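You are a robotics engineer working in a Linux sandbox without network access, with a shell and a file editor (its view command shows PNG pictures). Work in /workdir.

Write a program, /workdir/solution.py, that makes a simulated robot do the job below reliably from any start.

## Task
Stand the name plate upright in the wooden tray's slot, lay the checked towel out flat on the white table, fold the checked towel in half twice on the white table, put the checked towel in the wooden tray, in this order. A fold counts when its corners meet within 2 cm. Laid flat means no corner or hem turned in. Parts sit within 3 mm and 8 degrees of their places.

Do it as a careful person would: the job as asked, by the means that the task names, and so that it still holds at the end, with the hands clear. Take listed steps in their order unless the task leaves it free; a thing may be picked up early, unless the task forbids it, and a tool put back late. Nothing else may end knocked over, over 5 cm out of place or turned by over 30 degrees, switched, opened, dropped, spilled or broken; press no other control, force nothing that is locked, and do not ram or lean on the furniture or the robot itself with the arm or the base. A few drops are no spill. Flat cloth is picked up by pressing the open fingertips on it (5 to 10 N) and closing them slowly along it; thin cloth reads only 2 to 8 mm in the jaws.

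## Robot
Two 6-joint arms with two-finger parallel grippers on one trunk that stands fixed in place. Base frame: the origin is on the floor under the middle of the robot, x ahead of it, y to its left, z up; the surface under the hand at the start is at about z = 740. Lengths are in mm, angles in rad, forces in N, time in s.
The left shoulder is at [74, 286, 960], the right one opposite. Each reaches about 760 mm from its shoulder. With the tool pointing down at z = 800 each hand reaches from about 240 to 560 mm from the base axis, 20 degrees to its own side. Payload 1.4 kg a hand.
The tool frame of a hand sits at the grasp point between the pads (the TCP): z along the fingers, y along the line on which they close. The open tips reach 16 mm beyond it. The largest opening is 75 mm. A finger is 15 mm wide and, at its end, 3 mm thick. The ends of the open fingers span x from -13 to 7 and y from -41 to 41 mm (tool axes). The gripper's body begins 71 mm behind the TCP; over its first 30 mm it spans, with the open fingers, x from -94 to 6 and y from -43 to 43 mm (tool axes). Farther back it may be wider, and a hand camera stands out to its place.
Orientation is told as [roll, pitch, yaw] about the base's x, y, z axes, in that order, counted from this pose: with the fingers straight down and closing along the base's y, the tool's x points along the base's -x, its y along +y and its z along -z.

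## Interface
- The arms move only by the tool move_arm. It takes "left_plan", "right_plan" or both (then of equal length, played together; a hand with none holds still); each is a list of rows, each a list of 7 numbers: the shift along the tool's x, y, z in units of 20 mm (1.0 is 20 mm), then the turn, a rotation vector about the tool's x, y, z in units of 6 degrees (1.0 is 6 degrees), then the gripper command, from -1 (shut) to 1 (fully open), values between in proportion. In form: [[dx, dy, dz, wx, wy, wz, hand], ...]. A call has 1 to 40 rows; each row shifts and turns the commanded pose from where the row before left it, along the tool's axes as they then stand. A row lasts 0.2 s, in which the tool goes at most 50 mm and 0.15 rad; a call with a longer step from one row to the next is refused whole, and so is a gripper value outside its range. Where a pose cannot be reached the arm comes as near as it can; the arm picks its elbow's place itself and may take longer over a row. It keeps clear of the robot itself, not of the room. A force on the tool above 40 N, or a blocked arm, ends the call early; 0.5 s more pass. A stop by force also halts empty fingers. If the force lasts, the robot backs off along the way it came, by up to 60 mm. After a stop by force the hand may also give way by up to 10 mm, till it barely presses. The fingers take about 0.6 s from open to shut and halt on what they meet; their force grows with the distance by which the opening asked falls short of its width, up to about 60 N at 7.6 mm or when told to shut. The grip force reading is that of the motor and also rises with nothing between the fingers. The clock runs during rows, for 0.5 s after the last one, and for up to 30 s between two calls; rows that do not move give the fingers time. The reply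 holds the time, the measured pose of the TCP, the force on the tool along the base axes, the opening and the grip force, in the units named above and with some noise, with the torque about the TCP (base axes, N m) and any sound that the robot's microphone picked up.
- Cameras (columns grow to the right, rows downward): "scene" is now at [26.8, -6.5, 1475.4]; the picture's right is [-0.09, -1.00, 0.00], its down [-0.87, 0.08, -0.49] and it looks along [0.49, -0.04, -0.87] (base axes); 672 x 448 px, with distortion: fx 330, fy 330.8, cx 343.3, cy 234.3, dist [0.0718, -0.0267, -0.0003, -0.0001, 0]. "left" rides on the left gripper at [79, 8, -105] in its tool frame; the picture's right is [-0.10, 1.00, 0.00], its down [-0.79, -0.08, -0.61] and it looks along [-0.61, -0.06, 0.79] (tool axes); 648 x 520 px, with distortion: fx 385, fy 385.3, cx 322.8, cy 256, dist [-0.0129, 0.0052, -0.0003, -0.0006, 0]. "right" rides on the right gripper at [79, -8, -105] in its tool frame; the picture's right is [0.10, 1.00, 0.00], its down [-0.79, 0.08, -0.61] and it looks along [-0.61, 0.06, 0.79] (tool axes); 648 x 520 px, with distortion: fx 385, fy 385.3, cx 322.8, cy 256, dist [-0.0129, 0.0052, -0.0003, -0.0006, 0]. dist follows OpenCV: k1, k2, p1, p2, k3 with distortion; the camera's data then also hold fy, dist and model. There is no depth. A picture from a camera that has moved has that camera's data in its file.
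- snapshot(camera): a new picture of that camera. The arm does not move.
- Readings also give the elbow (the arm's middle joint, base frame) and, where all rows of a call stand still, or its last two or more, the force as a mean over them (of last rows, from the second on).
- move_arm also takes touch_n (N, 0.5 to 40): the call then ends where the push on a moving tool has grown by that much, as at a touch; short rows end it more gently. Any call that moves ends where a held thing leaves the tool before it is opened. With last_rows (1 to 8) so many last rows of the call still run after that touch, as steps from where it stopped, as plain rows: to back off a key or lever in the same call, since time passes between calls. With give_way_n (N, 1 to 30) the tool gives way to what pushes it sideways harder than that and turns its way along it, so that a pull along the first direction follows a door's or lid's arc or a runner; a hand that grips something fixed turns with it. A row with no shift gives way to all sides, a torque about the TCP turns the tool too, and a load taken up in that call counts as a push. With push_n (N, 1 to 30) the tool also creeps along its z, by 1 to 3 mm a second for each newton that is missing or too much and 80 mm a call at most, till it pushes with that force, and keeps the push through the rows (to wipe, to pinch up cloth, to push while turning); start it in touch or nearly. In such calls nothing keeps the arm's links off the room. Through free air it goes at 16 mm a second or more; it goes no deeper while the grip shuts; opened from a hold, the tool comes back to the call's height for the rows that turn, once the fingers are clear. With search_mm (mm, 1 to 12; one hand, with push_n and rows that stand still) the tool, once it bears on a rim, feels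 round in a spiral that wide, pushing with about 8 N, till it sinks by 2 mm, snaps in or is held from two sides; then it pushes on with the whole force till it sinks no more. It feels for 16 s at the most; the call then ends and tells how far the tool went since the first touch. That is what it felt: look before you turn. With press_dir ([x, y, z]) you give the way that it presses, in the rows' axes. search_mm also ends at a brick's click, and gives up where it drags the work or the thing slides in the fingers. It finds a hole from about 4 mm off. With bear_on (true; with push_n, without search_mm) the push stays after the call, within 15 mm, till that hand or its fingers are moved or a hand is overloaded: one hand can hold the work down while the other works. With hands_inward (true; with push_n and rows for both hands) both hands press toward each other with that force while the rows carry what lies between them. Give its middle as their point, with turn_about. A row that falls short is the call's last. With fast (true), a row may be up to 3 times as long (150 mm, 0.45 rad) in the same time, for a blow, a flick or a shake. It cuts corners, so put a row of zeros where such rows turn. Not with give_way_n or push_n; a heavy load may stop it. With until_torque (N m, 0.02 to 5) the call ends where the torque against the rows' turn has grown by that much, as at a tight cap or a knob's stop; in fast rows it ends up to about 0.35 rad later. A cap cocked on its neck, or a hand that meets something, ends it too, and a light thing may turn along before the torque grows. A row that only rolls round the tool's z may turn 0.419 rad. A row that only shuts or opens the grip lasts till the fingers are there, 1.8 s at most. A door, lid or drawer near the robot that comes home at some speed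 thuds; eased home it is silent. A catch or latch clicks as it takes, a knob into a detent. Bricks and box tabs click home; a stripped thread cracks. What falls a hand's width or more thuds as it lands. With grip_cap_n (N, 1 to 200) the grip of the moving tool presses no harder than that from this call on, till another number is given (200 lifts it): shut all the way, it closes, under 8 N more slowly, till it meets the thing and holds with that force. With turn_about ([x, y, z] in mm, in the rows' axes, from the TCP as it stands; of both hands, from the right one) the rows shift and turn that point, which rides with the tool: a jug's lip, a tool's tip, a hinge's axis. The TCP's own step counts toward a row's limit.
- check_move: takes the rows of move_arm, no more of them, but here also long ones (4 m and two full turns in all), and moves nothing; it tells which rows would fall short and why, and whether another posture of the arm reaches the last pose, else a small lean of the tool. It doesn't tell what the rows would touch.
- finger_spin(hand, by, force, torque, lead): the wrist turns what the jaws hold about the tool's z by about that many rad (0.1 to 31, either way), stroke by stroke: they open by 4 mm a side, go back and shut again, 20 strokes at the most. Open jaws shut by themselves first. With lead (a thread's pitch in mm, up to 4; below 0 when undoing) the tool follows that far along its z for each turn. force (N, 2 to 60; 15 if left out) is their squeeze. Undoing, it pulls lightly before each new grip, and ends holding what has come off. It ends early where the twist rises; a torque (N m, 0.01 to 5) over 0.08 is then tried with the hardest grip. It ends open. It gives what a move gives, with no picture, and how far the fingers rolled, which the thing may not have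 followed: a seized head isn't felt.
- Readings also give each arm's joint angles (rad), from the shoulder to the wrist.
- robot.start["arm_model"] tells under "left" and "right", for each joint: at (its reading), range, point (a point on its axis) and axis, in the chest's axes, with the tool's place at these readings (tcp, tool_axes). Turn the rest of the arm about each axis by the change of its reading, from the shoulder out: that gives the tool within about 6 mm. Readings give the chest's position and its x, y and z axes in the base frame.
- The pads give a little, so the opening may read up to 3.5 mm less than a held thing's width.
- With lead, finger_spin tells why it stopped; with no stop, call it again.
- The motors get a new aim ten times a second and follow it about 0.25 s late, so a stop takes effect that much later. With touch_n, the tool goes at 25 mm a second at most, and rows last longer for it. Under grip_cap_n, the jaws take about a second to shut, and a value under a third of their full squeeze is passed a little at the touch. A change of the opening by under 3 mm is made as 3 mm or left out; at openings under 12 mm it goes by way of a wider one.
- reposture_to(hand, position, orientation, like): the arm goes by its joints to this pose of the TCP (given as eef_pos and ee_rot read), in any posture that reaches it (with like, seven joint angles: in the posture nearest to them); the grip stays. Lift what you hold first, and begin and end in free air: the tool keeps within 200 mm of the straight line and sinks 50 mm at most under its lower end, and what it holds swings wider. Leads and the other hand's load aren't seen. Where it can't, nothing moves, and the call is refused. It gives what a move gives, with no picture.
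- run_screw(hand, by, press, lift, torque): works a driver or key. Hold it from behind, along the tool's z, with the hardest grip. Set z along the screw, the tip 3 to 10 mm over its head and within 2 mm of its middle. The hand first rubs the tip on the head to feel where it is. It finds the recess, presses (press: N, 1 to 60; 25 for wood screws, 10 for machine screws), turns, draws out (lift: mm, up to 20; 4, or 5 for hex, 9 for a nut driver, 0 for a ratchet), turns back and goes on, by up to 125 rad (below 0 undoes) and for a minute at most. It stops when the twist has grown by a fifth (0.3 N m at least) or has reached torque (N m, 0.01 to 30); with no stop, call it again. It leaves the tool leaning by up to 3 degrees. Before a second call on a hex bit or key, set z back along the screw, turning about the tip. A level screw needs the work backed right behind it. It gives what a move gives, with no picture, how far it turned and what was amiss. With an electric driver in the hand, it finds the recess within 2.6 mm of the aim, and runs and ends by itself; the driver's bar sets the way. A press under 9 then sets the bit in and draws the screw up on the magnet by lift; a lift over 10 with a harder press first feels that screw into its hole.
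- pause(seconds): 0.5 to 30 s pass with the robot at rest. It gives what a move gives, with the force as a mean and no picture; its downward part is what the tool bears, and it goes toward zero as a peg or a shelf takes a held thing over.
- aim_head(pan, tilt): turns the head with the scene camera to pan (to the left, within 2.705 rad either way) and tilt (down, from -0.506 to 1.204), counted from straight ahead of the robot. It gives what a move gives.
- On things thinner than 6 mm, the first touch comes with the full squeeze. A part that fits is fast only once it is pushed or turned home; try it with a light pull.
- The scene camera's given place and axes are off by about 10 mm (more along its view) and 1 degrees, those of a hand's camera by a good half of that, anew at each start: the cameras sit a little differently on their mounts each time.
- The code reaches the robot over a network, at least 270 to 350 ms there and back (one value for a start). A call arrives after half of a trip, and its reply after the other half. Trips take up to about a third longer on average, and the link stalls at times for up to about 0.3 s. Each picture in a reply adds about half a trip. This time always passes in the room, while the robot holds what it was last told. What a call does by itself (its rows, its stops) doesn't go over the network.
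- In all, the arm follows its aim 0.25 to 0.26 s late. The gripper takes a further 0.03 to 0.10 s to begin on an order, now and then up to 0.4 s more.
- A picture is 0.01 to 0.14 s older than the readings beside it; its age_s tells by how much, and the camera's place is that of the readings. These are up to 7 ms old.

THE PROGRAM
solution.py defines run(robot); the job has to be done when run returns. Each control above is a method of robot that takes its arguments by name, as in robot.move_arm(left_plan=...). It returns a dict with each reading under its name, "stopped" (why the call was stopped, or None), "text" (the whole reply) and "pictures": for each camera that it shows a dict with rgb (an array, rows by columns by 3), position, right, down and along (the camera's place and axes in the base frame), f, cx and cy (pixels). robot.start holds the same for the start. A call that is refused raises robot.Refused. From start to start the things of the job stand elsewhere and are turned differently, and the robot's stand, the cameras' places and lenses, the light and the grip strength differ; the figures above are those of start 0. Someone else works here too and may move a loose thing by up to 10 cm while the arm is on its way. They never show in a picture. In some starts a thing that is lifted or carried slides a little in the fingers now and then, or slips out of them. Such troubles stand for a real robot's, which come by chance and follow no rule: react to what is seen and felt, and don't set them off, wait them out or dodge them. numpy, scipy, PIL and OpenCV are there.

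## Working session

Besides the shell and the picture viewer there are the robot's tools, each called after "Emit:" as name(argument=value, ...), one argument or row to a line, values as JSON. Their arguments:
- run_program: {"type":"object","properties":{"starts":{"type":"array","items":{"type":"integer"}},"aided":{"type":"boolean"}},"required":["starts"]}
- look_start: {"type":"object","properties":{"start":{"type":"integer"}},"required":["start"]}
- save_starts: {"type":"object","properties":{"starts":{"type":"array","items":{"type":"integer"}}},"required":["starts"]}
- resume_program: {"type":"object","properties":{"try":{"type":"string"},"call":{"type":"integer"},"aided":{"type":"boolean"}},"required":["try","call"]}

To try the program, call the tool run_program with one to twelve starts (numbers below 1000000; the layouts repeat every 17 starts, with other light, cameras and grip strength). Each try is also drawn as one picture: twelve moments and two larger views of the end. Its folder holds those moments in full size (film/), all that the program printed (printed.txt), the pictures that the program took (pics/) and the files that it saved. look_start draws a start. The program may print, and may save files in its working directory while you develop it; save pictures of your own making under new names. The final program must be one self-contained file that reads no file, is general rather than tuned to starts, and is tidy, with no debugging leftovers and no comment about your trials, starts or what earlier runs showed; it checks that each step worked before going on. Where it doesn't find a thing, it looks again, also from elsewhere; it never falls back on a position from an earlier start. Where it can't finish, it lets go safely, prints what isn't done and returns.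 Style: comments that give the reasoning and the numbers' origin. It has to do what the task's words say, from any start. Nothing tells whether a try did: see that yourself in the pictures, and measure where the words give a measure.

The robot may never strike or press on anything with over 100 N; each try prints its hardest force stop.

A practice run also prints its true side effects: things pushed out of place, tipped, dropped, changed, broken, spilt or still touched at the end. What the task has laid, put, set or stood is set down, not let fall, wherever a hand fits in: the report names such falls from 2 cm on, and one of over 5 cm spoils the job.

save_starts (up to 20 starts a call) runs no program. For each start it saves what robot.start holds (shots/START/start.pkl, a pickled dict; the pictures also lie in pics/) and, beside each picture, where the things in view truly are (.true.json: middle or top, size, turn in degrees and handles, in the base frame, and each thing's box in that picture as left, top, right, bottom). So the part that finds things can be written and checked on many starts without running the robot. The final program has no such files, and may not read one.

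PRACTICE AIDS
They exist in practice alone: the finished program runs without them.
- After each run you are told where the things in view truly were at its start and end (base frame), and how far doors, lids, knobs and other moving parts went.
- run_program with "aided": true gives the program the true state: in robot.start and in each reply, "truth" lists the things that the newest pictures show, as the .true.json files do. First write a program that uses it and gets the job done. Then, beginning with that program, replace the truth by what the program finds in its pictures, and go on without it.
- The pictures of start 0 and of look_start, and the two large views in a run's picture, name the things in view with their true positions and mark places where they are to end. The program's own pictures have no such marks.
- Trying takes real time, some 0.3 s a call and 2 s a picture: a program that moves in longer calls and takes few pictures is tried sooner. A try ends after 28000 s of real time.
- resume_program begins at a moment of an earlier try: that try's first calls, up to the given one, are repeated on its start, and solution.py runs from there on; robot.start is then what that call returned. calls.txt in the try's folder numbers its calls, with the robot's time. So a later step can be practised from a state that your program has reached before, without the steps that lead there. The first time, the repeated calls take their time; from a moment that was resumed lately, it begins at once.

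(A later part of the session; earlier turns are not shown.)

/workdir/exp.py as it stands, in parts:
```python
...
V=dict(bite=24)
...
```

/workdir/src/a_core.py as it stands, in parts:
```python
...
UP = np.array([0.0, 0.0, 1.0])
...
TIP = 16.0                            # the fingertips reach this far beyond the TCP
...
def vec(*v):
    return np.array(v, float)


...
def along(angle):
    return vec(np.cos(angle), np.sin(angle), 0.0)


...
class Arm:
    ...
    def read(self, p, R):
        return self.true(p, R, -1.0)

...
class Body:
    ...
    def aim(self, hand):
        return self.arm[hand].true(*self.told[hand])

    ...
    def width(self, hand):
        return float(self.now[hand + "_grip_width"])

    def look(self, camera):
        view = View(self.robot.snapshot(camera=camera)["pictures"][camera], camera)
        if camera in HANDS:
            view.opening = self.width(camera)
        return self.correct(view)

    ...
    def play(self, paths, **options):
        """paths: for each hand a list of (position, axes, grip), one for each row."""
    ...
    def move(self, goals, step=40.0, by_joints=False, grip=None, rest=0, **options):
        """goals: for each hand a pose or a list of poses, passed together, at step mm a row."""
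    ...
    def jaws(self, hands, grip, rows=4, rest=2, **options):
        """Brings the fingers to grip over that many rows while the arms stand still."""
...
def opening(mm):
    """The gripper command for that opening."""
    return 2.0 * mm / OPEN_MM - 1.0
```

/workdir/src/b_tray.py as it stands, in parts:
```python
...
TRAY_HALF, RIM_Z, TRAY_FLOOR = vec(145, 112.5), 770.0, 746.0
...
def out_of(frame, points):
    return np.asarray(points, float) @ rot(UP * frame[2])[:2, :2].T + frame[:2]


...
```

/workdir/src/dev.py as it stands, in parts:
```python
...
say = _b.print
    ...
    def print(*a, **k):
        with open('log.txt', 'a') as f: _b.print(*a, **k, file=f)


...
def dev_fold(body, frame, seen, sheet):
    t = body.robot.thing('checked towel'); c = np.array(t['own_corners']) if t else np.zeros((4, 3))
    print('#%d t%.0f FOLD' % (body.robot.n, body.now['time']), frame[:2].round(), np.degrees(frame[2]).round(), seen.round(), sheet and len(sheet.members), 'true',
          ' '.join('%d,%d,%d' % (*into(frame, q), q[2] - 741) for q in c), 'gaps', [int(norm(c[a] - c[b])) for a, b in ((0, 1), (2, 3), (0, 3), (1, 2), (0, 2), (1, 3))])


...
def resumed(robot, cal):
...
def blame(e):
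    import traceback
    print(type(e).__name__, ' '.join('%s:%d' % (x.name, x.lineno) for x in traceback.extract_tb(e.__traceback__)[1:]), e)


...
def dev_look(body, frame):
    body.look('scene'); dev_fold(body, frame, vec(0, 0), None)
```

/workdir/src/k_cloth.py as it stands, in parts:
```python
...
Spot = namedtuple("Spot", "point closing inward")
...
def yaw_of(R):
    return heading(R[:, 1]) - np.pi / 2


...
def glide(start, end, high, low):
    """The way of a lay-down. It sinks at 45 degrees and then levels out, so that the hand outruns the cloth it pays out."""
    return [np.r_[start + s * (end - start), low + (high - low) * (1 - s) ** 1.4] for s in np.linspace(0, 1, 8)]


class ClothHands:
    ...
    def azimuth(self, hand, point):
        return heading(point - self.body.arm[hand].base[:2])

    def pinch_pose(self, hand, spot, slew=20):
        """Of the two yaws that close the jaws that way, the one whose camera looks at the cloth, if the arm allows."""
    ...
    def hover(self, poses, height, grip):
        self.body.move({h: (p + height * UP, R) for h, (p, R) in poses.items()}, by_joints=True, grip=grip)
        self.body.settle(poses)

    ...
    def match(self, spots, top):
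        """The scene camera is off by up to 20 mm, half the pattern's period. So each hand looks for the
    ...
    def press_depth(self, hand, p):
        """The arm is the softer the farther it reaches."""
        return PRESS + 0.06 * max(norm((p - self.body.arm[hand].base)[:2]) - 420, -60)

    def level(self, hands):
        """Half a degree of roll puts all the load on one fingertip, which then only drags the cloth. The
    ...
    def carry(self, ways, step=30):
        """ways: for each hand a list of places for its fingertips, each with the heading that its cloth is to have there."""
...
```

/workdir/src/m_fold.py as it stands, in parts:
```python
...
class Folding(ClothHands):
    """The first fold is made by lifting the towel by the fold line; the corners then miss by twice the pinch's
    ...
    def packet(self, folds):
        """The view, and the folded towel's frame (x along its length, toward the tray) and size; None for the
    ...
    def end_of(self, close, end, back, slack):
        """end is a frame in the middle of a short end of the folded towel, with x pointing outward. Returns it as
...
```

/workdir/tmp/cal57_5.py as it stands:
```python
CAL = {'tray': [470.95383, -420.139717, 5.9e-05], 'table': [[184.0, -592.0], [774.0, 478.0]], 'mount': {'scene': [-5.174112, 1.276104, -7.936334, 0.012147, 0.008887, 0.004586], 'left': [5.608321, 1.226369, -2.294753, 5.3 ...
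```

```bash
cd /workdir && cat src/d_towel.py src/dev.py
```

```text
# ---------------------------------------------------------------- seeing the table and the towel

TABLE_SIZE = vec(590, 1070)       # as measured, like the towel's size
CHECK = 20.0                      # the towel is 22 by 16 checks
TOWEL = vec(440, 320)
CLOTH_Z = TABLE_Z + 1.5
RES = 2.0                         # mm a pixel in top views, about the scene camera's resolution


def level_grid(low, high):
    x, y = np.meshgrid(np.arange(low[0], high[0], RES), np.arange(low[1], high[1], RES), indexing="ij")
    return np.stack([x, y, np.full_like(x, CLOTH_Z)], -1)


def find_table(view, tray):
    """The table top's (low, high) corners. It stands square to the robot, so each edge is a line with a
    gradient nearly all along it. The stand hides the near edge, which follows from the depth."""
    grid = level_grid((200, -1100), (1100, 1100))
    x, y = grid[:, 0, 0], grid[0, :, 1]
    red, yellow = view.hues(0.5)
    layers = [sample(image, view.project(grid)) for image in (np.log(view.rgb[..., 1] + np.float32(10)), 3 * red, 3 * yellow)]

    def edges(axis, part):
        slopes = [ndimage.gaussian_filter(layer, np.roll((2, 6), axis), order=np.roll((1, 0), axis)) for layer in layers]
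        return np.percentile(np.linalg.norm(slopes, axis=0)[part], 20, axis=1 - axis)

    back = edges(0, np.s_[:, np.abs(y - tray[1] + np.sign(tray[1]) * 250) < 300]) * (np.abs(x - tray[0] - 300) < 180)
    far = x[np.argmax(back > 0.7 * back.max())]
    sides = edges(1, (x > far - 400) & (x < far - 15))
    pairs = sides * np.interp(y + TABLE_SIZE[1], y, ndimage.maximum_filter1d(sides, 21), right=0)
    right = y[np.argmax(pairs * (np.abs(y + TABLE_SIZE[1] / 2 - tray[1]) < TABLE_SIZE[1] / 2 - 70))]
    return vec(far - TABLE_SIZE[0], right), vec(far, right + TABLE_SIZE[1])


class Top:
    """The table from above, in units of the towel's red ink; the white checks look like the table."""

    def __init__(self, view, table, tray):
        self.low = table[0] - 30
        grid = level_grid(self.low, table[1] + 30)
        self.points, pixels = grid[..., :2], view.project(grid)
        behind = view.on_level(pixels, RIM_Z + 30)
        on_tray = [(np.abs(into(tray, p)) < TRAY_HALF + (25, 8)).all(-1) for p in (grid, behind)]
        self.seen = (view.inside(pixels, 2) & (sample(view.hidden().astype(np.float32), pixels) < 0.5) &
                     (sample(view.rgb[..., 0], pixels) > 28) & ~on_tray[0] & ~on_tray[1] &
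                     ((self.points > table[0] - 5) & (self.points < table[1] + 5)).all(-1))
        red = sample(view.hues(0.5)[0], pixels)
        # Against the table, log(R/G) measures 0.27 more on pink checks and 0.93 more on red ones.
        ink = np.interp(red - np.percentile(red[self.seen], 20), (0.03, 0.27, 0.5, 0.93), (0, 1, 1.5, 2))
        self.ink = (ink * self.seen).astype(np.float32)
        self.cloth = self.outline()

    def outline(self):
        """The patch that holds the most red checks, with the white ones filled in."""
        inked = cv2.morphologyEx((self.ink > 0.7).astype(np.uint8), cv2.MORPH_OPEN, np.ones((3, 3), np.uint8))
        closed = cv2.morphologyEx(inked, cv2.MORPH_CLOSE, cv2.getStructuringElement(cv2.MORPH_ELLIPSE, (21, 21)))
        labels, _ = ndimage.label(ndimage.binary_fill_holes(closed))
        reds = np.bincount(labels.ravel(), ((self.ink > 1.6) & (labels > 0)).ravel())
        return (labels == reds.argmax()) & (reds.max() > 100)

    def share(self):
        return self.cloth.sum() * RES ** 2 / TOWEL.prod()

    def at(self, points, image=None):
        image = self.ink if image is None else image.astype(np.float32)
        return sample(image, ((points - self.low) / RES)[..., ::-1])

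    def inner(self, depth):
        """The points that lie at least that deep inside the outline."""
        return self.points[cv2.distanceTransform(self.cloth.astype(np.uint8), cv2.DIST_L2, 5) * RES >= depth]

    def bare(self, clearance):
        """The points with nothing but table that far round them."""
        free = (self.seen & ~self.cloth).astype(np.uint8)
        return self.points[cv2.distanceTransform(free, cv2.DIST_L2, 5) * RES >= clearance]

    def offset(self, other, point, guess, radius, reach):
        """Where the cloth that lies round point here lies in the other view: the shift, within reach of
        guess, and how alike the two then look (0 to 1)."""
        half, more = int(radius / RES), int(reach / RES)
        patch, window = (point + cells((-n, -n), (n + 1, n + 1)) * RES for n in (half, half + more))
        ours, weight = self.at(patch), self.at(patch, self.seen) * (np.linalg.norm(patch - point, axis=-1) < radius)
        theirs, seen = other.at(window + guess), other.at(window + guess, other.seen)
        sums = [cv2.matchTemplate(np.float32(a * seen), np.float32(b * weight), cv2.TM_CCORR)
                for a, b in ((theirs, ours), (theirs ** 2, 1), (1, ours ** 2))]
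        likeness = sums[0] / np.sqrt(np.maximum(sums[1] * sums[2], 1.0))
        best = np.array(np.unravel_index(likeness.argmax(), likeness.shape))
        print("   offset", guess + (best - more) * RES, "%.2f" % likeness.max(), radius)
        return guess + (best - more) * RES, likeness.max()

    def within(self, tip, reach):
        """The point that lies deepest in the outline within reach of tip: at a corner, on its bisector."""
        depth = cv2.distanceTransform(self.cloth.astype(np.uint8), cv2.DIST_L2, 5)
        depth[np.linalg.norm(self.points - tip, axis=-1) > reach] = 0
        return self.points.reshape(-1, 2)[depth.argmax()] if depth.max() > 0 else tip

    def ends(self, worth, count):
        """The points of the towel, 90 mm or more apart, for which worth, a function of points, is highest."""
        points, found = self.inner(1), []
        while len(points) and len(found) < count:
            found.append(points[np.argmax(worth(points))])
            points = points[np.linalg.norm(points - found[-1], axis=1) > 90]
        return found

    def extent(self, frame, low, high):
        """The box, in that frame, round all ink between low and high; None if there is next to none."""
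        points = into(frame, self.points[self.cloth & (self.ink > 0.6)])
        points = points[((points > low) & (points < high)).all(1)]
        return np.percentile(points, (0.5, 99.5), axis=0) + [[-RES / 2], [RES / 2]] if len(points) > 100 else None

    def grain(self, point):
        """The heading of the threads round point, to a quarter turn: the checks' edges run along them."""
        slopes = as_complex(np.stack(np.gradient(ndimage.gaussian_filter(self.ink, 1)), -1))
        slopes = slopes[self.seen & (np.linalg.norm(self.points - point, axis=-1) < 35)]
        return float(np.angle((np.abs(slopes) * np.exp(4j * np.angle(slopes))).sum()) / 4)

    def reds(self):
        """The middles of the red checks."""
        smooth = ndimage.gaussian_filter(self.ink, 4 / RES)
        peaks = self.points[(smooth == ndimage.maximum_filter(smooth, 9)) & (smooth > 1.35) & self.cloth]
        if not len(peaks):
            return peaks
        around = np.mgrid[-14:15:2, -14:15:2].reshape(2, -1).T
        around = around[np.linalg.norm(around, axis=1) < 15]
        for _ in range(3):
            weights = np.clip(self.at(peaks[:, None] + around) - 1.2, 1e-3, 0.5)
            peaks = peaks + weights @ around / weights.sum(1, keepdims=True)
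        return peaks

    def sheets(self, reds=None):
        """The open parts of the towel, the largest first. Each starts from two red checks, if possible with a third at a right angle."""
        reds = self.reds() if reds is None else reds
        z = as_complex(reds)
        seeds, found, used = [], [], set()
        for i, j in zip(*np.nonzero(np.abs(np.abs(z - z[:, None]) - 2 * CHECK) < 5)):
            step = z[j] - z[i]
            seeds.append((abs(abs(step) - 2 * CHECK) + min(np.abs(z - z[i] - 1j * step).min(), 8), i, np.angle(step)))
        for _, i, angle in sorted(seeds):
            if i not in used:
                found.append(Sheet(self, reds, i, angle))
                used.update(found[-1].members)
        found.sort(key=lambda sheet: -len(sheet.members))
        return [sheet for k, sheet in enumerate(found)
                if all(np.isin(sheet.members, larger.members).mean() < 0.5 for larger in found[:k])]


def as_complex(points):
    return np.asarray(points, float) @ (1, 1j)


def cells(low, high):
    return np.mgrid[low[0]:high[0], low[1]:high[1]].transpose(1, 2, 0)


def on_towel(points):
    return ((points > 0) & (points < TOWEL)).all(-1)


Corner = namedtuple("Corner", "flaw frame")       # frame: (x, y, yaw), with the cloth in its first quadrant
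CORNERS = [vec(x * TOWEL[0], y * TOWEL[1], k * np.pi / 2) for k, (x, y) in enumerate(((0, 0), (1, 0), (1, 1), (0, 1)))]
ROUND_CORNER = (cells((-1, -1), (3, 3)).reshape(-1, 2) + 0.5) * CHECK      # 3 by 3 checks and the table next to them
CLEAN = 0.36        # a corner that lies flat has a flaw of 0.05 to 0.3, one with a check missing over 0.55


class Sheet:
    """An open part of the towel, followed from red check to red check. Places on the cloth are
    counted in mm from corner 0, with x along a long hem."""

    def __init__(self, top, reds, seed, angle):
        self.top, self.turn = top, np.exp(1j * angle)
        self.members, self.on_cloth, self.on_table = [seed], np.zeros((1, 2)), reds[[seed]]
        steps = 2 * CHECK * np.array([(1, 0), (0, 1), (-1, 0), (0, -1)])
        while True:
            nexts, joined = np.unique((self.on_cloth[:, None] + steps).reshape(-1, 2), axis=0, return_counts=True)
            misses = as_complex(reds) - as_complex(self.place(nexts))[:, None]
            back = as_complex(self.on_table)[np.linalg.norm(nexts[:, None] - self.on_cloth, axis=-1).argmin(1)]
            misses /= np.exp(1j * np.angle(back - as_complex(self.place(nexts)) + 1e-9))[:, None]
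            # A ridge brings the next check nearer, but hardly takes it aside.
            gaps = np.hypot(misses.real / np.where(misses.real > 0, 2.5, 1), misses.imag) / np.minimum(joined, 1.5)[:, None]
            gaps[:, self.members] = gaps[np.isin(as_complex(nexts), as_complex(self.on_cloth))] = np.inf
            fits = gaps.min(1) < min(gaps.min() + 1.5, 5.5)       # the surest ones first
            if not fits.any():
                break
            self.members += list(gaps.argmin(1)[fits])
            self.on_cloth, self.on_table = np.vstack([self.on_cloth, nexts[fits]]), reds[self.members]
        self.find_hems()
        self.corners = [Corner(self.flaws(out_of(corner, ROUND_CORNER)), self.frames(corner[:2]) + (0, 0, corner[2]))
                        for corner in CORNERS]

    def frames(self, points):
        """Where these places of the cloth lie and how it is turned there: a rigid fit to the checks near each."""
        m, z, q = as_complex(self.on_cloth), as_complex(self.on_table), as_complex(points)[..., None]
        squares = np.abs(q - m) ** 2
        wide, close = (np.exp((squares.min(-1, keepdims=True) - squares) / (2 * s * s)) for s in (70, 25))
        wide, close = wide / wide.sum(-1, keepdims=True), close / close.sum(-1, keepdims=True)
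        turn = (wide * (z - (wide @ z)[..., None]) * np.conj(m - (wide @ m)[..., None])).sum(-1) + 20 * self.turn
        place = close @ z + turn / np.abs(turn) * (q[..., 0] - close @ m)
        return np.stack([place.real, place.imag, np.angle(turn)], -1)

    def place(self, points):
        return self.frames(points)[..., :2]

    def pattern(self, points):
        """Two sets of stripes add up to 0 (white), 1 (pink) or 2 (red)."""
        return (np.abs(wrap(points - self.on_cloth[0], 2 * CHECK)) < CHECK / 2).sum(-1)

    def find_hems(self):
        """Lays the towel's rectangle at the place that looks most like a corner and takes in most checks."""
        options = []
        for turn in np.arange(4) * np.pi / 2:
            tips = (self.on_cloth[:, None] - out_of(vec(0, 0, turn), (cells((0, 0), (2, 2)) + 0.5) * CHECK).reshape(-1, 2))
            tips = tips.reshape(-1, 2)
            flaws = self.flaws(tips[:, None] + out_of(vec(0, 0, turn), ROUND_CORNER))
            for k in np.argsort(flaws)[:4]:
                for frame in (np.r_[tips[k], turn], np.r_[out_of(np.r_[tips[k], turn], (TOWEL[1], 0)), turn + np.pi / 2]):
                    checks = into(frame, self.on_cloth)       # in doubt, the hem that shows more is the long one
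                    options.append((on_towel(checks).sum() - 30 * min(flaws[k], 0.5) - flaws[k] + np.ptp(checks[:, 0]) / 1e4, frame))
        frame = max(options, key=lambda option: option[0])[1]
        self.on_cloth, self.turn = into(frame, self.on_cloth).round(), self.turn * np.exp(1j * frame[2])

    def errors(self, points, inside, unseen=0.6):
        """How far the ink at these places is from the expected one; a check that is missing is off by 1 or 2."""
        places = self.place(points)
        return np.where(self.top.at(places, self.top.seen) > 0.5,
                        np.abs(self.top.at(places) - self.pattern(points) * inside), unseen)

    def flaws(self, points):
        """The three worst errors round a corner. The fingers often hide the outer checks, which is no flaw by itself."""
        errors = self.errors(points, ROUND_CORNER.min(1) > 0, np.where(ROUND_CORNER.max(1) < 2 * CHECK, 0.47, 0.3))
        return np.sqrt(np.mean(np.sort(errors)[..., -3:] ** 2, -1))

    def faults(self):
        """For each of the towel's checks, whether it is not where it belongs."""
        checks = (cells((0, 0), np.int32(TOWEL / CHECK)) + 0.5) * CHECK
        return self.errors(checks, 1) > 0.6

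    def insets(self, k):
        """How far from its two ends the hem that starts at corner k first lies open for three checks, on bare table."""
        count = int(TOWEL[k % 2] / CHECK)
        checks = (cells((0, -1), (count, 3)) + 0.5) * CHECK
        good = (self.errors(out_of(CORNERS[k], checks), checks[..., 1] > 0) < 0.6).all(1)
        starts = np.flatnonzero(np.convolve(good, np.ones(3), "valid") == 3)
        return CHECK * (vec(starts[0], count - 3 - starts[-1]) if len(starts) else vec(count, count))

    def scale(self):
        """How large a mm of flat cloth shows, along and across: the camera's calibration leaves about 2 percent."""
        steps, runs = self.on_cloth[:, None] - self.on_cloth, np.linalg.norm(self.on_table[:, None] - self.on_table, axis=-1)
        return vec(*(np.median(np.r_[runs[(steps == step).all(-1)] / (2 * CHECK), 1.0]) for step in 2 * CHECK * np.eye(2)))

    def slack(self):
        """By how much the shortest of the four hems is too short: ridges take that up."""
        tips = np.array([corner.frame[:2] for corner in self.corners])
        return float(np.max(np.tile(TOWEL * self.scale(), 2) - np.linalg.norm(np.roll(tips, -1, 0) - tips, axis=1)))

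    def white_corner(self):
        return int(np.argmin([self.pattern(out_of(corner, (CHECK / 2, CHECK / 2))) for corner in CORNERS]))

    def tip_ink(self, k, close, shift):
        """How much ink a close view shows at the tip of corner k, against the same piece of each hem two checks on."""
        tip, shares = cells((2, -4), (16, 5)).reshape(-1, 2) * 2 + 1.0, []
        for order in (1, -1):
            pieces = (out_of(CORNERS[k], (tip + (on, 0))[:, ::order]) for on in (0, 2 * CHECK))
            ours, usual = (close.at(self.place(piece) + shift).sum() for piece in pieces)
            shares.append(ours / max(usual, 10))
        print("   nick", k, "%.2f %.2f" % tuple(shares))
        return np.mean(shares)

    def outline(self):
        """The frame (x, y, yaw) in the middle of all that shows ink, and its size along and across the checks."""
        frame = self.frames(self.on_cloth.mean(0))
        points = into(frame, self.top.points[self.top.cloth & (self.top.ink > 0.6)])
        low, high = np.percentile(points, (0.2, 99.8), axis=0)
        return np.r_[out_of(frame, (low + high) / 2), frame[2]], (high - low + RES) / self.scale()


# ---- development aids
import time as _time, pickle as _pickle
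np.set_printoptions(precision=1, suppress=True, linewidth=220)
rad = np.radians
import builtins as _b
say = _b.print
if __name__ == '<run_path>':
    def print(*a, **k):
        with open('log.txt', 'a') as f: _b.print(*a, **k, file=f)


class Spy:
    def __init__(self, robot, verbose=True):
        self._r = robot; self.start = robot.start; self.Refused = robot.Refused; self.n = 0; self.truth = robot.start.get('truth'); self.v = verbose
        self.log = []
        self.last = robot.start

    def __getattr__(self, name):
        f = getattr(self._r, name)
        def call(**k):
            t0 = _time.time()
            r = f(**k); self.n += 1
            if r.get('truth'): self.truth = r['truth']
            if 'left_eef_pos' in r: self.last = r
            if name == 'snapshot':
                rec = dict(pic=r['pictures'][k['camera']], truth=r.get('truth'), cam=k['camera'], state={a: b for a, b in self.last.items() if a not in ('pictures', 'text', 'truth', 'arm_model')})
                rec['pic'] = dict(rec['pic']); rec['png'] = cv2.imencode('.png', rec['pic'].pop('rgb')[:, :, ::-1])[1].tobytes()
                _pickle.dump(rec, open('s%03d_%s.pkl' % (self.n, k['camera']), 'wb'))
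                if self.v: print('#%d snap %s' % (self.n, k['camera']))
            elif name == 'move_arm' and self.v:
                s = ''
                for h in HANDS:
                    if h + '_plan' in k:
                        s += ' %s n%d p%s r%s F%s w%.1f g%.0f' % (h[0], len(k[h + '_plan']), np.array(r[h + '_eef_pos']), np.degrees(r[h + '_ee_rot']), np.array(r[h + '_wrist_force']), r[h + '_grip_width'], r[h + '_grip_force'])
                extra = [l for l in r['text'].split('\n') if not l.startswith(('stopped', 'time', 'left_', 'right_', 'left joints', 'right joints', 'chest', 'head'))]
                print('#%d t%.1f%s %s %s real %.1f' % (self.n, r['time'], s, (r['stopped'] or '')[:90], extra or '', _time.time() - t0))
            return r
        return call

    def thing(self, name):
        for t in self.truth or []:
            if t['name'] == name: return t


def dev_pinch(body, h, pose, felt=(0, 0, 0, 0)):
    t = body.robot.thing('checked towel'); p = pose[0] + TIP * pose[1][:, 2]
    d = np.linalg.norm(np.array(t['own_corners'])[:, :2] - p[:2], axis=1) if t else np.zeros(1)
    print('#%d %s %d,%d y%d w%.1f c%d d%.0f r%.1f M%.2f z%.0f F%.0f' % (body.robot.n, h[0], p[0], p[1], np.degrees(wrap(heading(pose[1][:, 1]) - np.pi / 2)), body.width(h), d.argmin(), d.min(), *felt))


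def dev_state(body, sheets):
    t = body.robot.thing('checked towel'); s = sheets[0] if sheets else None
    print('#%d t%.0f open %s' % (body.robot.n, body.now['time'], t and '%s(%s)' % (t['lies_open'], ','.join('%d' % (c[2] - 741) for c in t['own_corners']))), [len(x.members) for x in sheets[:3]],
          s and '%s faults %d slack %.0f' % (' '.join('%.2f' % c.flaw for c in s.corners), s.faults().sum(), s.slack()))
    if body.now['time'] > LIMIT: raise Trouble('time')


def dev_fold(body, frame, seen, sheet):
    t = body.robot.thing('checked towel'); c = np.array(t['own_corners']) if t else np.zeros((4, 3))
    print('#%d t%.0f FOLD' % (body.robot.n, body.now['time']), frame[:2].round(), np.degrees(frame[2]).round(), seen.round(), sheet and len(sheet.members), 'true',
          ' '.join('%d,%d,%d' % (*into(frame, q), q[2] - 741) for q in c), 'gaps', [int(norm(c[a] - c[b])) for a, b in ((0, 1), (2, 3), (0, 3), (1, 2), (0, 2), (1, 3))])


LIMIT = 1e9


def resumed(robot, cal):
    r = Spy(robot, False); s = Station.__new__(Station); b = s.body = Body.__new__(Body); s.robot = b.robot = r
    b.now = r.pause(seconds=0.5); A = np.array
    b.arm = {h: Arm(ARM_MODEL[h], A(b.now["chest position"], float)) for h in HANDS}
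    for h in HANDS: b.arm[h].error = A(cal['error'][h])
    b.grip = {h: 1.0 if b.width(h) > 60 else opening(b.width(h)) if b.width(h) > 8 else -1.0 for h in HANDS}
    b.told = {h: b.reading(h) for h in HANDS}
    b.mount = {c: A(m) for c, m in cal['mount'].items()}; b.seat = {h: (A(p), A(R)) for h, (p, R) in cal['seat'].items()}
    s.tray, s.table, s.near = A(cal['tray']), tuple(A(cal['table'])), 'right'
    save_cal(s)
    return r, s


def save_cal(s):
    _pickle.dump((s.tray, s.body.mount, {h: s.body.arm[h].error for h in HANDS}, s.table), open('cal.pkl', 'wb'))


def blame(e):
    import traceback
    print(type(e).__name__, ' '.join('%s:%d' % (x.name, x.lineno) for x in traceback.extract_tb(e.__traceback__)[1:]), e)


ARM_MODEL = {'left': {'at': [0.77405, 0.30491, 0.0, 1.56032, 1.27357, 1.57446, 0.77004], 'range': [[-2.58309, 3.01942], [-1.53589, 2.05949], [0.0, 0.0], [0.03491, 3.05433], [-1.53589, 1.53589], [0.03491, 3.10669], [-2.05949, 2.05949]], 'point': [[60.0, 300.0, -40.9], [74.3, 286.0, 0.0], [74.3, 286.0, 0.0], [131.0, 230.6, 251.8], [311.1, 54.5, 238.1], [339.5, 26.8, 164.2], [311.4, 54.4, 128.8]], 'axis': [[0.0, 0.0, -1.0], [0.6991, 0.715, 0.0], [0.0, 0.0, 0.0], [0.6991, 0.715, 0.0], [0.6991, 0.715, 0.0], [0.715, -0.6991, 0.0028], [-0.0046, -0.0007, 1.0]], 'slides': [False, False, False, False, False, False, False], 'tcp': [268.0, 54.7, -2.4], 'tool_axes': [[-1.0, 0.004, -0.0046], [0.004, 1.0, 0.0007], [0.0046, 0.0007, -1.0]]}, 'right': {'at': [0.46565, 0.14364, 0.0, 1.60727, 1.38876, 1.56661, 0.46408], 'range': [[-2.58309, 3.01942], [-1.53589, 2.05949], [0.0, 0.0], [0.03491, 3.05433], [-1.53589, 1.53589], [0.03491, 3.10669], [-2.05949, 2.05949]], 'point': [[60.0, -300.0, -40.9], [77.9, -291.0, 0.0], [77.9, -291.0, 0.0], [111.6, -274.0, 261.3], [336.6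, -161.0, 276.4], [372.0, -143.2, 202.5], [336.7, -160.8, 167.1]], 'axis': [[0.0, 0.0, 1.0], [-0.4491, 0.8935, 0.0], [0.0, 0.0, 0.0], [-0.4491, 0.8935, 0.0], [-0.4491, 0.8935, 0.0], [-0.8935, -0.4491, -0.0021], [0.0, 0.0046, -1.0]], 'slides': [False, False, False, False, False, False, False], 'tcp': [292.7, -160.2, 36.1], 'tool_axes': [[-1.0, -0.0016, 0.0], [-0.0016, 1.0, 0.0046], [0.0, 0.0046, -1.0]]}}


V = {}


def dev_look(body, frame):
    body.look('scene'); dev_fold(body, frame, vec(0, 0), None)
```

```bash
cd /workdir && cat src/l_flat.py; cat tools/v.sh tmp/head.py tmp/eF.py tmp/eS.py; ls runs | tail -20
```

```text
# ---------------------------------------------------------------- step 2: laying the towel flat

HEM_SPAN = WIDE_SPAN + 30        # with room to open the jaws


def corner_spot(frame, toward):
    """The grip at a corner, for the one of its two hems that runs more nearly toward that heading."""
    axis = int(np.sin(toward - frame[2] - np.pi / 4) > 0)
    return Spot(out_of(frame, np.roll(HEM_GRIP, axis)), frame[2] + np.pi / 2 * (1 - axis), frame[2] + np.pi / 4)


def clean_corners(sheets):
    return [corner.frame for sheet in sheets for corner in sheet.corners if corner.flaw < CLEAN]


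def hem_spots(sheet, k, insets):
    """The two grips on the hem that starts at corner k, and how far apart they are on the cloth.
    A flap that is turned in may reach 30 mm farther than it shows."""
    first, last = HEM_GRIP[0] + insets + 30 * (insets > 0)
    span = TOWEL[k % 2] - first - last
    frames = sheet.frames(out_of(CORNERS[k], vec((first, HEM_GRIP[1]), (first + span, HEM_GRIP[1])))) + (0, 0, CORNERS[k][2])
    return [Spot(frame[:2], frame[2] + np.pi / 2, frame[2] + turn) for frame, turn in zip(frames, (np.pi / 4, 3 * np.pi / 4))], span


class Flattening(ClothHands):
    """Looks, does what helps most, and looks again."""

    def run(self):
        self.before, self.stalls, fetched = np.inf, 0, False       # before: the faults before the last pass
        self.cornered = set()                                      # the hands whose last grip was on a true corner
        for _ in range(30):
            top = self.look()
            sheets = top.sheets()
            dev_state(self.body, sheets)
            try:
                if not top.cloth.any():
                    raise Lost
                if sheets and self.stalls < 2 and (result := self.improve(sheets, fetched)):
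                    if result == "flat":
                        return sheets[0]
                else:
                    self.before, self.stalls = np.inf, 0
                    self.open_up(top, sheets, fetched)
                fetched = False
            except OutOfReach as lost:
                blame(lost)
                self.put_down()
                self.stalls += fetched
                fetched = True
                self.fetch(self.look())
            except Lost as lost:
                blame(lost)
                self.put_down()
                self.stalls += 1
        raise Trouble("the towel does not lie flat")

    def improve(self, sheets, fetched):
        """One step with a towel that shows some of a hem: returns "flat", "tried", or None if there is too little."""
        sheet, near = sheets[0], self.room()[0]
        faults, before, self.before = sheet.faults().sum(), self.before, np.inf
        flawed = {k for k in range(4) if sheet.corners[k].flaw > CLEAN}
        if faults <= 6:
            for k in sorted(flawed | {sheet.white_corner(), (sheet.white_corner() + 2) % 4}):
                state = self.brush(sheet, k)
                if state != "open":
                    self.turn_over(sheet, k - k % 2) if state == "tucked" else self.hem_pass(sheet, k - k % 2, vec(0, 0))
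                    return "tried"
            if faults <= 1 + len(flawed) and sheet.slack() < 12:
                if min(corner.frame[0] for corner in sheet.corners) < near:
                    raise OutOfReach
                return "flat"
        options = []
        for part in sheets[:2]:
            for k in (0, 2):
                insets = part.insets(k)
                spots, span = hem_spots(part, k, insets)
                run = spots[1].point - spots[0].point
                if min(span, norm(run)) >= HEM_SPAN and abs(run[0]) < 1.4 * abs(run[1]):
                    reached = self.within_reach(by_hand(spots))
                    if reached or not fetched:
                        options.append((span + 50 * reached - 0.1 * spots[0].point[0], part, k, insets))
        if not options:
            return None
        _, part, k, insets = max(options, key=lambda option: option[0])
        print("  hem", k, insets)
        stalled = faults > 0.75 * before
        if stalled and part is sheet and not insets.any():
            self.turn_over(sheet, 2 - k)
        else:
            self.stalls = self.stalls + 1 if stalled else self.stalls * (before == np.inf)
            self.hem_pass(part, k, insets)
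            self.before = faults
        return "tried"

    def fetch(self, top):
        """Drags the towel within better reach, or back from over the table's edge. Fingertips that only press leave no crease."""
        if not top.cloth.any():
            return
        points, (near, _, y) = top.inner(1), self.room()
        middle, front = points.mean(0), points[:, 0].min()
        shift = vec(near + 35 - front if front < near + 8 else max(415 - middle[0], max(near - 30, 245) - front), y - middle[1])
        shift[1] *= min(1, 40 / abs(shift[1] + 1e-9)) if top.share() < 0.45 and abs(shift[1]) < 330 else 1
        print("  fetch", shift)
        point = points[np.linalg.norm(points - middle - 50 * unit(shift), axis=1).argmin()]
        hand = self.nearer_hand(point + shift / 2)
        try:
            poses = [self.pinch_pose(hand, Spot(place, self.azimuth(hand, point) + np.pi / 2, self.azimuth(hand, point)), 60)
                     for place in (point, point + shift)]
        except OutOfReach:
            return
        self.hover({hand: poses[0]}, 60, opening(60))
        self.body.move({hand: [(p - (self.press_depth(hand, p) - 6) * UP, R) for p, R in poses] +
                        [(poses[1][0] + 60 * UP, poses[1][1])]}, step=12)

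    def inspect(self, hand, top, point, inward):
        """Looks closely at an end of the towel. Returns the frame of an open corner there, the close view, and the
        shift from the scene view to it; frame and shift are None where they don't show."""
        close = self.peer({hand: Spot(point, self.azimuth(hand, point) + np.pi / 2, inward)}, 70)[hand]
        frames = [frame for frame in clean_corners(close.sheets()) if norm(out_of(frame, (28, 28)) - point) < 60]
        shift, likeness = top.offset(close, point, vec(0, 0), 70, 18)
        return min(frames, key=lambda frame: norm(frame[:2] - point), default=None), close, shift if likeness > 0.6 else None

    def take_end(self, hand, top, ends):
        """Pinches the first of these ends that proves to be an open corner, or else the first within reach."""
        plain = None
        for end in ends:
            point = top.within(end, 40)
            inward = heading(point - end)
            try:
                frame, close, shift = self.inspect(hand, top, point, inward)
            except OutOfReach:
                continue
            if frame is not None:       # the hem whose grip turns the wrist least
                ahead = self.azimuth(hand, point) - SIDE[hand] * 0.3
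                print("  corner")
                self.cornered.add(hand)
                return self.pinch({hand: corner_spot(frame, ahead if np.cos(ahead - frame[2] - np.pi / 4) > 0 else ahead + np.pi)})
            if plain is None and shift is not None:
                plain = Spot(point + shift, inward + wrap(close.grain(point + shift) - inward, np.pi / 2), inward)
        if plain is None:
            raise OutOfReach
        if not self.within_reach({hand: plain}):
            plain = plain._replace(closing=plain.closing + np.pi / 2)
        self.cornered.discard(hand)
        self.pinch({hand: plain})

    def open_up(self, top, sheets, fetched):
        """From a heap to a roughly spread towel. It hangs from one corner and is laid down toward that
        hand's side; the other hand takes the end that trails, which is a corner or near one."""
        hand, other = OTHER[self.station.near], self.station.near
        middle, side = top.inner(1).mean(0), SIDE[hand]
        if middle[0] > 475 and not fetched:
            raise OutOfReach
        corners = sorted((frame[:2] for frame in clean_corners(sheets)), key=lambda tip: -side * tip[1])
        self.take_end(hand, top, (corners + top.ends(lambda points: np.linalg.norm(points - middle, axis=1), 3))[:4])
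        x = max(self.room()[0] + 130, 400)
        way = glide(vec(x, -side * 40), vec(x, side * 460), TABLE_Z + 515, LOW_Z)[:5]
        self.carry({hand: [(at_height(self.body.tip(hand), 900), self.inward(hand))] +
                    [(tip, -side * np.pi / 2) for tip in [way[0] + 15 * UP] + way[1:]]})
        for last in (False, True):
            top = self.look()
            dev_state(self.body, top.sheets())
            try:
                if not top.cloth.any():
                    raise Lost
                self.take_end(other, top, top.ends(lambda points: -side * points[:, 1], 1))
                break
            except Lost:
                if last:
                    raise
                self.hover({other: self.body.pose(other)}, 50, 1.0)
        self.spread()
        for _ in range(3):
            if not self.swap():
                break
            self.spread()
        self.let_go(list(self.holds))

    def spread(self):
        """Stretches what the two hands hold and lays it down so that the free side, which comes out best, is the near one."""
        near, _, y = self.room(norm(TOWEL) / 2 + 15)
        span, end = self.stretch(vec(430, y, 1060), 500, both(-90)), max(near + 330, 565)
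        self.carry_pair(glide(vec(end - 335, y), vec(end, y), 1050, TABLE_Z + 35), span, both(-90))

    def swap(self):
        """The spread towel shows further corners. One hand takes such a corner instead of what it holds, if that
        brings the two nearer to holding the ends of a long hem. Returns whether one did."""
        top, options = self.look(), []
        sheets = top.sheets()
        dev_state(self.body, sheets)
        for frame in clean_corners(sheets):
            for hand in HANDS:
                kept = self.body.tip(OTHER[hand])
                off, run = sorted(into(frame, kept))
                on_hem = -70 < off < 110
                # Seen from a corner, the next one is 290 mm off along a short hem and 400 along a long one.
                long = run > (340 if OTHER[hand] in self.cornered else 260)
                spot = corner_spot(frame, heading(kept[:2] - frame[:2]))
                if ((long if on_hem else hand not in self.cornered and run > 220) and SIDE[hand] * (frame[1] - kept[1]) > 60
                        and self.within_reach({hand: spot})):
                    options.append(((hand not in self.cornered, on_hem * run), hand, frame))
        if not options:
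            return False
        _, hand, seen = max(options, key=lambda option: option[0])
        print("  swap", hand, _, self.cornered)
        self.let_go([hand])
        frame, _, shift = self.inspect(hand, top, out_of(seen, (28, 28)), seen[2] + np.pi / 4)
        if frame is None and shift is None:
            return False
        frame = seen + np.r_[shift, 0] if frame is None else frame
        self.pinch({hand: corner_spot(frame, heading(self.body.tip(OTHER[hand])[:2] - frame[:2]))})
        self.cornered.add(hand)
        return True

    def hem_pass(self, sheet, k, insets):
        """Lifts the towel by a long hem, so that whatever is turned in can fall open, and lays it down with the
        same face up: going away from the robot (way = 1) if that is the far hem."""
        spots, span = hem_spots(sheet, k, insets)
        hands = by_hand(spots)
        self.take(hands, sheet.top)
        near, far, y = self.room()
        way = 1 if hands["left"] is spots[1] else -1
        inward, y = both(-90 - 45 * way), y + way * (insets[0] - insets[1]) / 2
        high = TABLE_Z + 17 + min(np.hypot(TOWEL[1] - HEM_GRIP[1], insets.max()), 380)
        span = self.stretch(vec(450, y, high + 15), span + 12, inward)
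        end = max(near + 275, 525) if way > 0 else max(near + 80, 325)
        start = end - 330 if way > 0 else min(far - 60, 700)
        self.carry_pair(glide(vec(start, y), vec(end, y), high, STRIP_Z), span, inward)
        self.set_down(vec(way, 0, 0))

    def set_down(self, out):
        """Lets go of a hem. The strip beyond the fingers hangs along them, so they swing
        outward first: it then lands pointing outward instead of being tucked under."""
        body, goals = self.body, {}
        for hand in self.holds:
            p, R = body.aim(hand)
            tips = p + TIP * R[:, 2], at_height(p + TIP * R[:, 2] + 13 * out, LOW_Z)
            for tilt in np.radians((35, 25, 15)):
                axes = rot(tilt * np.cross(out, UP)) @ tool_down(yaw_of(R))
                poses = [(tip - TIP * axes[:, 2], axes) for tip in tips]
                if hand not in goals and all(body.arm[hand].fits(*pose) for pose in poses):
                    goals[hand] = poses
        if goals:
            body.move(goals, step=20, by_joints=True)
        self.release(dict.fromkeys(HANDS, 32 * out))

    def brush(self, sheet, k):
        """Looks closely at corner k. A small flap is too light to fall open, so the shut fingers stroke it
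        outward and press it down. Returns "open", "brushed" or, if that didn't help, "tucked" (under)."""
        frame, body = sheet.corners[k].frame, self.body
        inward = frame[2] + np.pi / 4
        spot = Spot(out_of(frame, (16, 16)), inward, inward)
        hand = self.nearer_hand(spot.point - sheet.place(TOWEL / 2))
        shifts, views = self.match({hand: spot}, sheet.top)
        before = sheet.tip_ink(k, views[hand], shifts[hand])
        if before > 0.45:
            return "open"
        p, R = self.pinch_pose(hand, shifted(spot, shifts[hand] - 10 * along(inward)[:2]), 60)
        inside = p + 65 * along(inward)
        body.move({hand: (inside + 45 * UP, R)}, grip=-1.0, rest=1)
        body.move({hand: [(inside + 5 * UP, R), (p + 5 * UP, R), (p - 10 * UP, R), (p + 30 * UP, R)]}, step=9)
        close = self.peer({hand: shifted(spot, shifts[hand])}, 30)[hand]
        after = sheet.tip_ink(k, close, sheet.top.offset(close, spot.point, shifts[hand], 70, 14)[0])
        return "tucked" if after < min(before + 0.15, 0.35) else "brushed"

    def turn_over(self, sheet, hem):
        """What is tucked under stays so however the towel is laid down. A fold off the middle brings the
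        underside of that hem into the open, 100 mm wide; a pass from there leaves the towel turned over."""
        near = self.room()[0]
        way = 1 if sheet.place(vec(TOWEL[0] / 2, hem * TOWEL[1] / 2))[0] > sheet.place(TOWEL / 2)[0] else -1
        print("  turn over", hem, way)
        self.fold_along(sheet, TOWEL[1] / 2 + 50 * (1 - hem), way, max(near + 225, 490) if way > 0 else max(near + 50, 310))
        top = self.look()
        reds = top.reds()
        sheets = top.sheets(reds[way * reds[:, 0] < (way * reds[:, 0]).min() + 70]) if len(reds) else []
        dev_state(self.body, sheets)
        if not sheets:
            raise Lost
        sheet = sheets[0]
        hem = min((0, 2), key=lambda k: np.abs(sheet.on_cloth[:, 1] - k * TOWEL[1] / 2).mean())
        insets = sheet.insets(hem)
        for k in range(2):
            if insets[k] <= 3 * CHECK and (sheet.corners[hem + k].flaw > CLEAN or hem + k == sheet.white_corner()):
                self.brush(sheet, hem + k)
                insets[k] = 0
        if hem_spots(sheet, hem, insets)[1] >= HEM_SPAN:
            self.hem_pass(sheet, hem, insets)
#!/bin/bash
# v.sh CAL "k=v" [script letter]
cd /workdir; (cat tmp/cal$1.py; echo "V=dict($2)"; cat tmp/head.py tmp/e$3.py) > exp.py; tools/build.sh; python -c "import solution"
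def take2(self, hand, top, end, layers, v=0.0, bite=24.0, gap=11.0, scoop=0.0, side=False):
    body, thick = self.body, layers * LAYER
    far=1 if side else -np.sign(np.sin(end[2]))
    spot = Spot(out_of(end,(0,far*v)), end[2], self.azimuth(hand, end[:2]) - SIDE[hand] * 0.3)
    shifts, views = self.match({hand: spot}, top); end=end + np.r_[shifts[hand], 0]
    if side:
        box=views[hand].extent(end,(-50,far*v-35),(30,far*v+35)); say('edge',box.ravel()); end[:2]=out_of(end,(box[1,0],0))
    else: end = self.end_of(views[hand], end, 60, 30)
    out=along(end[2])
    pin = np.r_[out_of(end, (-bite, far*v)), TABLE_Z + thick]
    p, upright = self.pinch_pose(hand, Spot(pin[:2], end[2], spot.inward), 10)
    def roll(width): return rot(np.arcsin(thick / (width + 3)) * np.cross(UP, out))
    def pose(inner, R, width): return inner + width / 2 * R[:, 1] * np.sign(R[:, 1] @ out) - TIP * R[:, 2], R
    wide, R = bite + gap, roll(bite + gap) @ upright
    self.hover({hand: pose(pin, R, wide)}, 25, opening(wide)); d=self.press_depth(hand, p)
    body.move({hand: [pose(pin + height * UP, R, wide) for height in (10, -d)]}, step=9, rest=1)
    self.level([hand])
    p, R = body.aim(hand)
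    inner, R = p - pose(np.zeros(3), R, wide)[0], roll(bite) @ roll(wide).T @ R
    self.holds[hand] = end[2] + np.pi - yaw_of(upright)
    if not scoop:
        if body.play({hand: [(*pose(inner, R, width), opening(width)) for width in np.r_[wide - 5:0:-5, 0, 0, 0]]}): body.jaws([hand], -1.0, rows=2)
    else:
        w=V.get('w1',15.0)
        body.play({hand: [(*pose(inner, R, width), opening(width)) for width in list(np.linspace(wide,w,5)[1:])+[w,w]]}); body.look(hand); say('w',body.width(hand))
        y=R[:,1]*np.sign(R[:,1]@out); outer=inner+w*y; rows=[]
        for s in np.linspace(0,1,7)[1:]:
            A=rot(s*rad(scoop)*np.cross(UP,out))@R; y=A[:,1]*np.sign(A[:,1]@out)
            o=outer+min(1,1.5*s)*(d-V.get('rest',0))*UP-s*V.get('adv',10)*out
            rows.append((*pose(o-w*y,A,w),opening(w)))
        body.play({hand:rows}); body.look(hand)
        body.play({hand:[(*pose(o-width*y,A,width),opening(width)) for width in (w/2,0,0,0)]})
    say('closed',body.width(hand),body.tip(hand)-pin); body.look(hand)
    return pin,end,upright
def run(robot):
    r,s=resumed(robot,CAL); f=Folding(s); b=s.body; hand=V.get('hand','right'); v=V.get('v',0); bite=V.get('bite',24)
    try:
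        top,frame,size=f.packet(1)
        if hand=='left': frame[2]+=np.pi
        pin,end,up=take2(f,hand,top,np.r_[out_of(frame,(size[0]/2,0)),frame[2]],2,v=v,bite=bite,scoop=V.get('scoop',0))
        on=-along(end[2]); far=np.sign(np.sin(end[2])); inward=end[2]+np.pi
        high=pin+V.get('hi',(40,200))[0]*on+V.get('hi',(40,200))[1]*UP
        low=np.r_[(pin+(437-bite-55)*on+vec(-v,0,0))[:2],inward]
        if V.get('scoop'):
            p,R=b.aim(hand); b.move({hand:(p+40*UP,R)},step=12); b.look(hand); dev_fold(b,end,vec(0,0),None)
        f.carry({hand:[(pin+10*on+(100 if V.get('scoop') else 60)*UP,inward)]},step=14); b.look(hand); dev_fold(b,end,vec(0,0),None)
        def arc(end):
            goal = np.r_[out_of(end, (V.get('short',4)-bite, far*v)), TABLE_Z + 14]
            return [goal + (high - goal) * (1 - np.sin(a), 1 - np.sin(a), np.cos(a) ** 1.3) for a in np.linspace(0, 1.57, 8)]
        f.carry({hand: [(tip, inward) for tip in arc(low)[:4]]}, step=17)
        close = Top(b.look(hand), s.table, s.tray)
        low = f.end_of(close, f.end_of(close, low, 55, 60), 55, 30); dev_fold(b, low, vec(0, 0), None)
        f.lay_hems(hand, arc(low)[4:], low[2], along(low[2])); b.look(hand)
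        f.packet(2)
    except Exception as e: blame(e); say('not done', repr(e))
    say(V,''.join(l for l in open('log.txt') if 'offset' not in l and 'level' not in l)[-2500:])
def run(robot):
    r,s=resumed(robot,CAL); f=Folding(s); b=s.body; hand='right'; bite=V.get('bite',24); tray=s.tray
    try:
        top,frame,size=f.packet(2); frame[2]=np.pi+wrap(frame[2],np.pi/2)
        pin,end,up=take2(f,hand,top,np.r_[out_of(frame,(size[1]/2,0)),frame[2]],4,v=V.get('v',0),bite=bite,side=True)
        on=-along(end[2]); inward=end[2]+np.pi
        f.carry({hand:[(pin+15*on+60*UP,inward)]},step=14); b.look(hand); dev_fold(b,end,vec(0,0),None); say('w',b.width(hand))
        hanging=157-bite; goal=tray[2]-np.pi/2
        way = glide(out_of(tray, (0,-TRAY_HALF[1]-5)), out_of(tray, (0, 55)), RIM_Z + hanging, TRAY_FLOOR + 14)
        f.carry({hand: [(pin+70*on+(hanging+80)*UP, inward), (way[0] + 50 * UP, goal)]}, step=20); dev_look(b,tray); b.look(hand)
        f.lay_hems(hand, way, goal, -along(goal)); b.look(hand); f.look(); dev_fold(b,tray,vec(0,0),None)
    except Exception as e: blame(e); say('not done', repr(e))
    say(V,''.join(l for l in open('log.txt') if 'offset' not in l and 'level' not in l)[-2500:])
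059_start5
060_start5
061_start5
062_start5
063_start5
064_start5
065_start5
066_start5
067_start5
068_start5
069_start5
070_start5
071_start5
072_start5
073_start5
074_start5
075_start5
076_start5
077_start5
078_start5
```

```bash
cd /workdir
grep -n "PRESS\b" src/j_job.py | head -3; cat > tmp/eP.py <<'E'
def pleat(self, hand, point, closing, inward, wide, press=0.0, thick=0.0):
    body=self.body; spot=Spot(point,closing,inward)
    p,R=self.pinch_pose(hand,spot,10); p=p+thick*UP
    self.hover({hand:(p,R)},25,opening(wide))
    body.move({hand:[(p+10*UP,R),(p-(self.press_depth(hand,p)+press)*UP,R)]},step=9,rest=1)
    self.level([hand]); say('F',body.now[hand+'_wrist_force'])
    if body.jaws([hand],-1.0,rows=V.get('rows',7)): body.jaws([hand],-1.0,rows=2)
    say('closed',body.width(hand)); body.look(hand)
    return p+TIP*R[:,2],R
def run(robot):
    r,s=resumed(robot,CAL); f=Folding(s); b=s.body; hand='right'; d=V.get('d',45); wide=V.get('wide',70); v=V.get('v',0); tray=s.tray
    try:
        top,frame,size=f.packet(2); frame[2]+=np.pi
        end=np.r_[out_of(frame,(size[0]/2,0)),frame[2]]; far=-np.sign(np.sin(end[2])); inward=end[2]+np.pi; on=along(inward)
        spot=Spot(out_of(end,(-20,0)),end[2],f.azimuth(hand,end[:2])+0.3)
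        shifts,views=f.match({hand:spot},top); end=f.end_of(views[hand],end+np.r_[shifts[hand],0],60,30); dev_fold(b,end,vec(0,0),None)
        pin,R=pleat(f,hand,out_of(end,(-d,far*v)),end[2],spot.inward,wide,V.get('press',0),4.6)
        f.holds[hand]=inward-yaw_of(R)
        f.carry({hand:[(pin+20*UP,inward),(pin+25*on+70*UP,inward)]},step=14); b.look(hand); dev_fold(b,end,vec(0,0),None); say('w',b.width(hand))
        hanging=211-d-wide/2+10
        way = glide(out_of(tray, (TRAY_HALF[0]-25, 0)), out_of(tray, (-45, far*v*0)), RIM_Z + hanging-10, TRAY_FLOOR + 14)
        goal=tray[2]
        f.carry({hand: [(pin+110*on+(hanging+80)*UP, inward), (way[0] + 50 * UP, goal)]}, step=20); dev_look(b,tray); b.look(hand)
        f.carry({hand:[(t,goal) for t in way]},step=15); b.look(hand); dev_fold(b,tray,vec(0,0),None)
        p,R=b.aim(hand); out=-along(goal); low=p-(14+V.get('rel',4))*UP
        b.move({hand:(low,R)},step=9)
        b.play({hand:[(low+w/2*out,R,opening(w+2)) for w in np.r_[np.linspace(0,wide,9),wide]]}); del f.holds[hand]
        b.move({hand:(b.aim(hand)[0]+80*UP,R)},step=15); b.look(hand); f.look(); dev_fold(b,tray,vec(0,0),None)
    except Exception as e: blame(e); say('not done', repr(e))
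    say(V,''.join(l for l in open('log.txt') if 'offset' not in l and 'level' not in l)[-2500:])
E
tools/v.sh 57_5 "d=45,wide=70,press=8" P; grep -n "tray\b" src/b_tray.py | head -20; python -c "
exec(open('tmp/cal57_5.py').read()); print(CAL['tray'],CAL['table'])"
```

```text
5:PRESS = 16.0               # the soft arm turns this overtravel into the 5 to 10 N that a pinch needs
101:                        body.move({hand: [(p + 12 * UP, R)] * (side < 0) + [(p - PRESS * UP, R)]}, step=9, rest=2)
3:# ---------------------------------------------------------------- the tray, and calibration on it
24:def tray_miss(view, rays, tray):
25:    """By how many pixels these rays (camera axes) pass outside the tray: two boxes with rounded edges."""
28:    run = d[:, :2] @ rot(UP * tray[2])[:2, :2]
33:        points = into(tray, view.p + depth[..., None] * d) - vec(centre, 0)
44:    """Pixels on the tray's outline, or None. Its wood is about 0.45 yellower than the table."""
57:        if near is None:        # a patch of the tray's size, within reach
103:    """The tray's (x, y, yaw) from one view, or None. The box tells its two ends apart."""
111:    # The fourth unknown is a margin in pixels: an uncalibrated camera shows the tray too large or small.
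117:def calibrate(body, views, tray, touches=()):
118:    """Finds the tray's pose, the cameras' mounts and the wrists' offsets together, so that every view
119:    shows the same tray. The priors are the stated errors of the cameras and of the readings. Also
136:    outlines = [(view, wood_outline(body.correct(view), tray)) for view in views]
151:            miss = tray_miss(body.correct(view), rays, tray + values[:3]) + 0.8 - values[3 + cameras.index(view.camera)]
162:    tray = tray + (x * spread)[:3]
163:    return tray, [view.camera for view, rays in outlines if np.median(np.abs(tray_miss(view, rays, tray))) < 3]
[470.95383, -420.139717, 5.9e-05] [[184.0, -592.0], [774.0, 478.0]]
```

Emit:
resume_program(
  try="070_start5",
  call=176,
  aided=true,
)

```text
start 5: the program ran to its end; ended at 407 s after 13 calls; force stops 0; side effects: linen towel is still touched; picture: runs/079_start5/film.png
truly, at the start (base frame, mm): name plate middle [238.0, -357.0, 768.0], turned -58.0 degrees; checked towel middle [447.0, 238.0, 759.0], its own corners [[408.0, 245.0, 741.0], [339.0, 164.0, 770.0], [445.0, 144.0, 741.0], [608.0, 287.0, 741.0]], 30% lying open; white table top [480.0, -55.0, 740.0], turned -90.0 degrees; linen tray top [470.0, -420.0, 746.0], turned -90.0 degrees; wooden tray middle [461.0, -420.0, 755.0], turned -90.0 degrees
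truly, at the end (base frame, mm): name plate middle [238.0, -357.0, 768.0], turned -58.0 degrees; checked towel middle [414.0, 53.0, 754.0], its own corners [[460.0, 137.0, 759.0], [463.0, 143.0, 781.0], [445.0, 156.0, 741.0], [451.0, 159.0, 741.0]], 21% lying open; white table top [480.0, -55.0, 740.0], turned -90.0 degrees; linen tray top [470.0, -420.0, 746.0], turned -90.0 degrees
F [-2.6, -3.5, 8.9]
closed 6.6
not done Lost()
{'d': 45, 'wide': 70, 'press': 8} #2 t379 FOLD [421.  60.] -90.0 [211. 158.] 20 true -110,59,3 -103,60,5 -110,66,0 -105,72,0 gaps [7, 7, 14, 10, 7, 13]
   end [11. 16.] [-60.4 -62.5  11.   68.8] 91.4
#6 t388 FOLD [417. 176.] 91.0 [0. 0.] None true -7,-63,3 -14,-64,5 -7,-70,0 -12,-76,0 gaps [7, 7, 14, 10, 7, 13]
STOP fell short {'right': array([411., 100., 771.])}
Lost carry:1483
```

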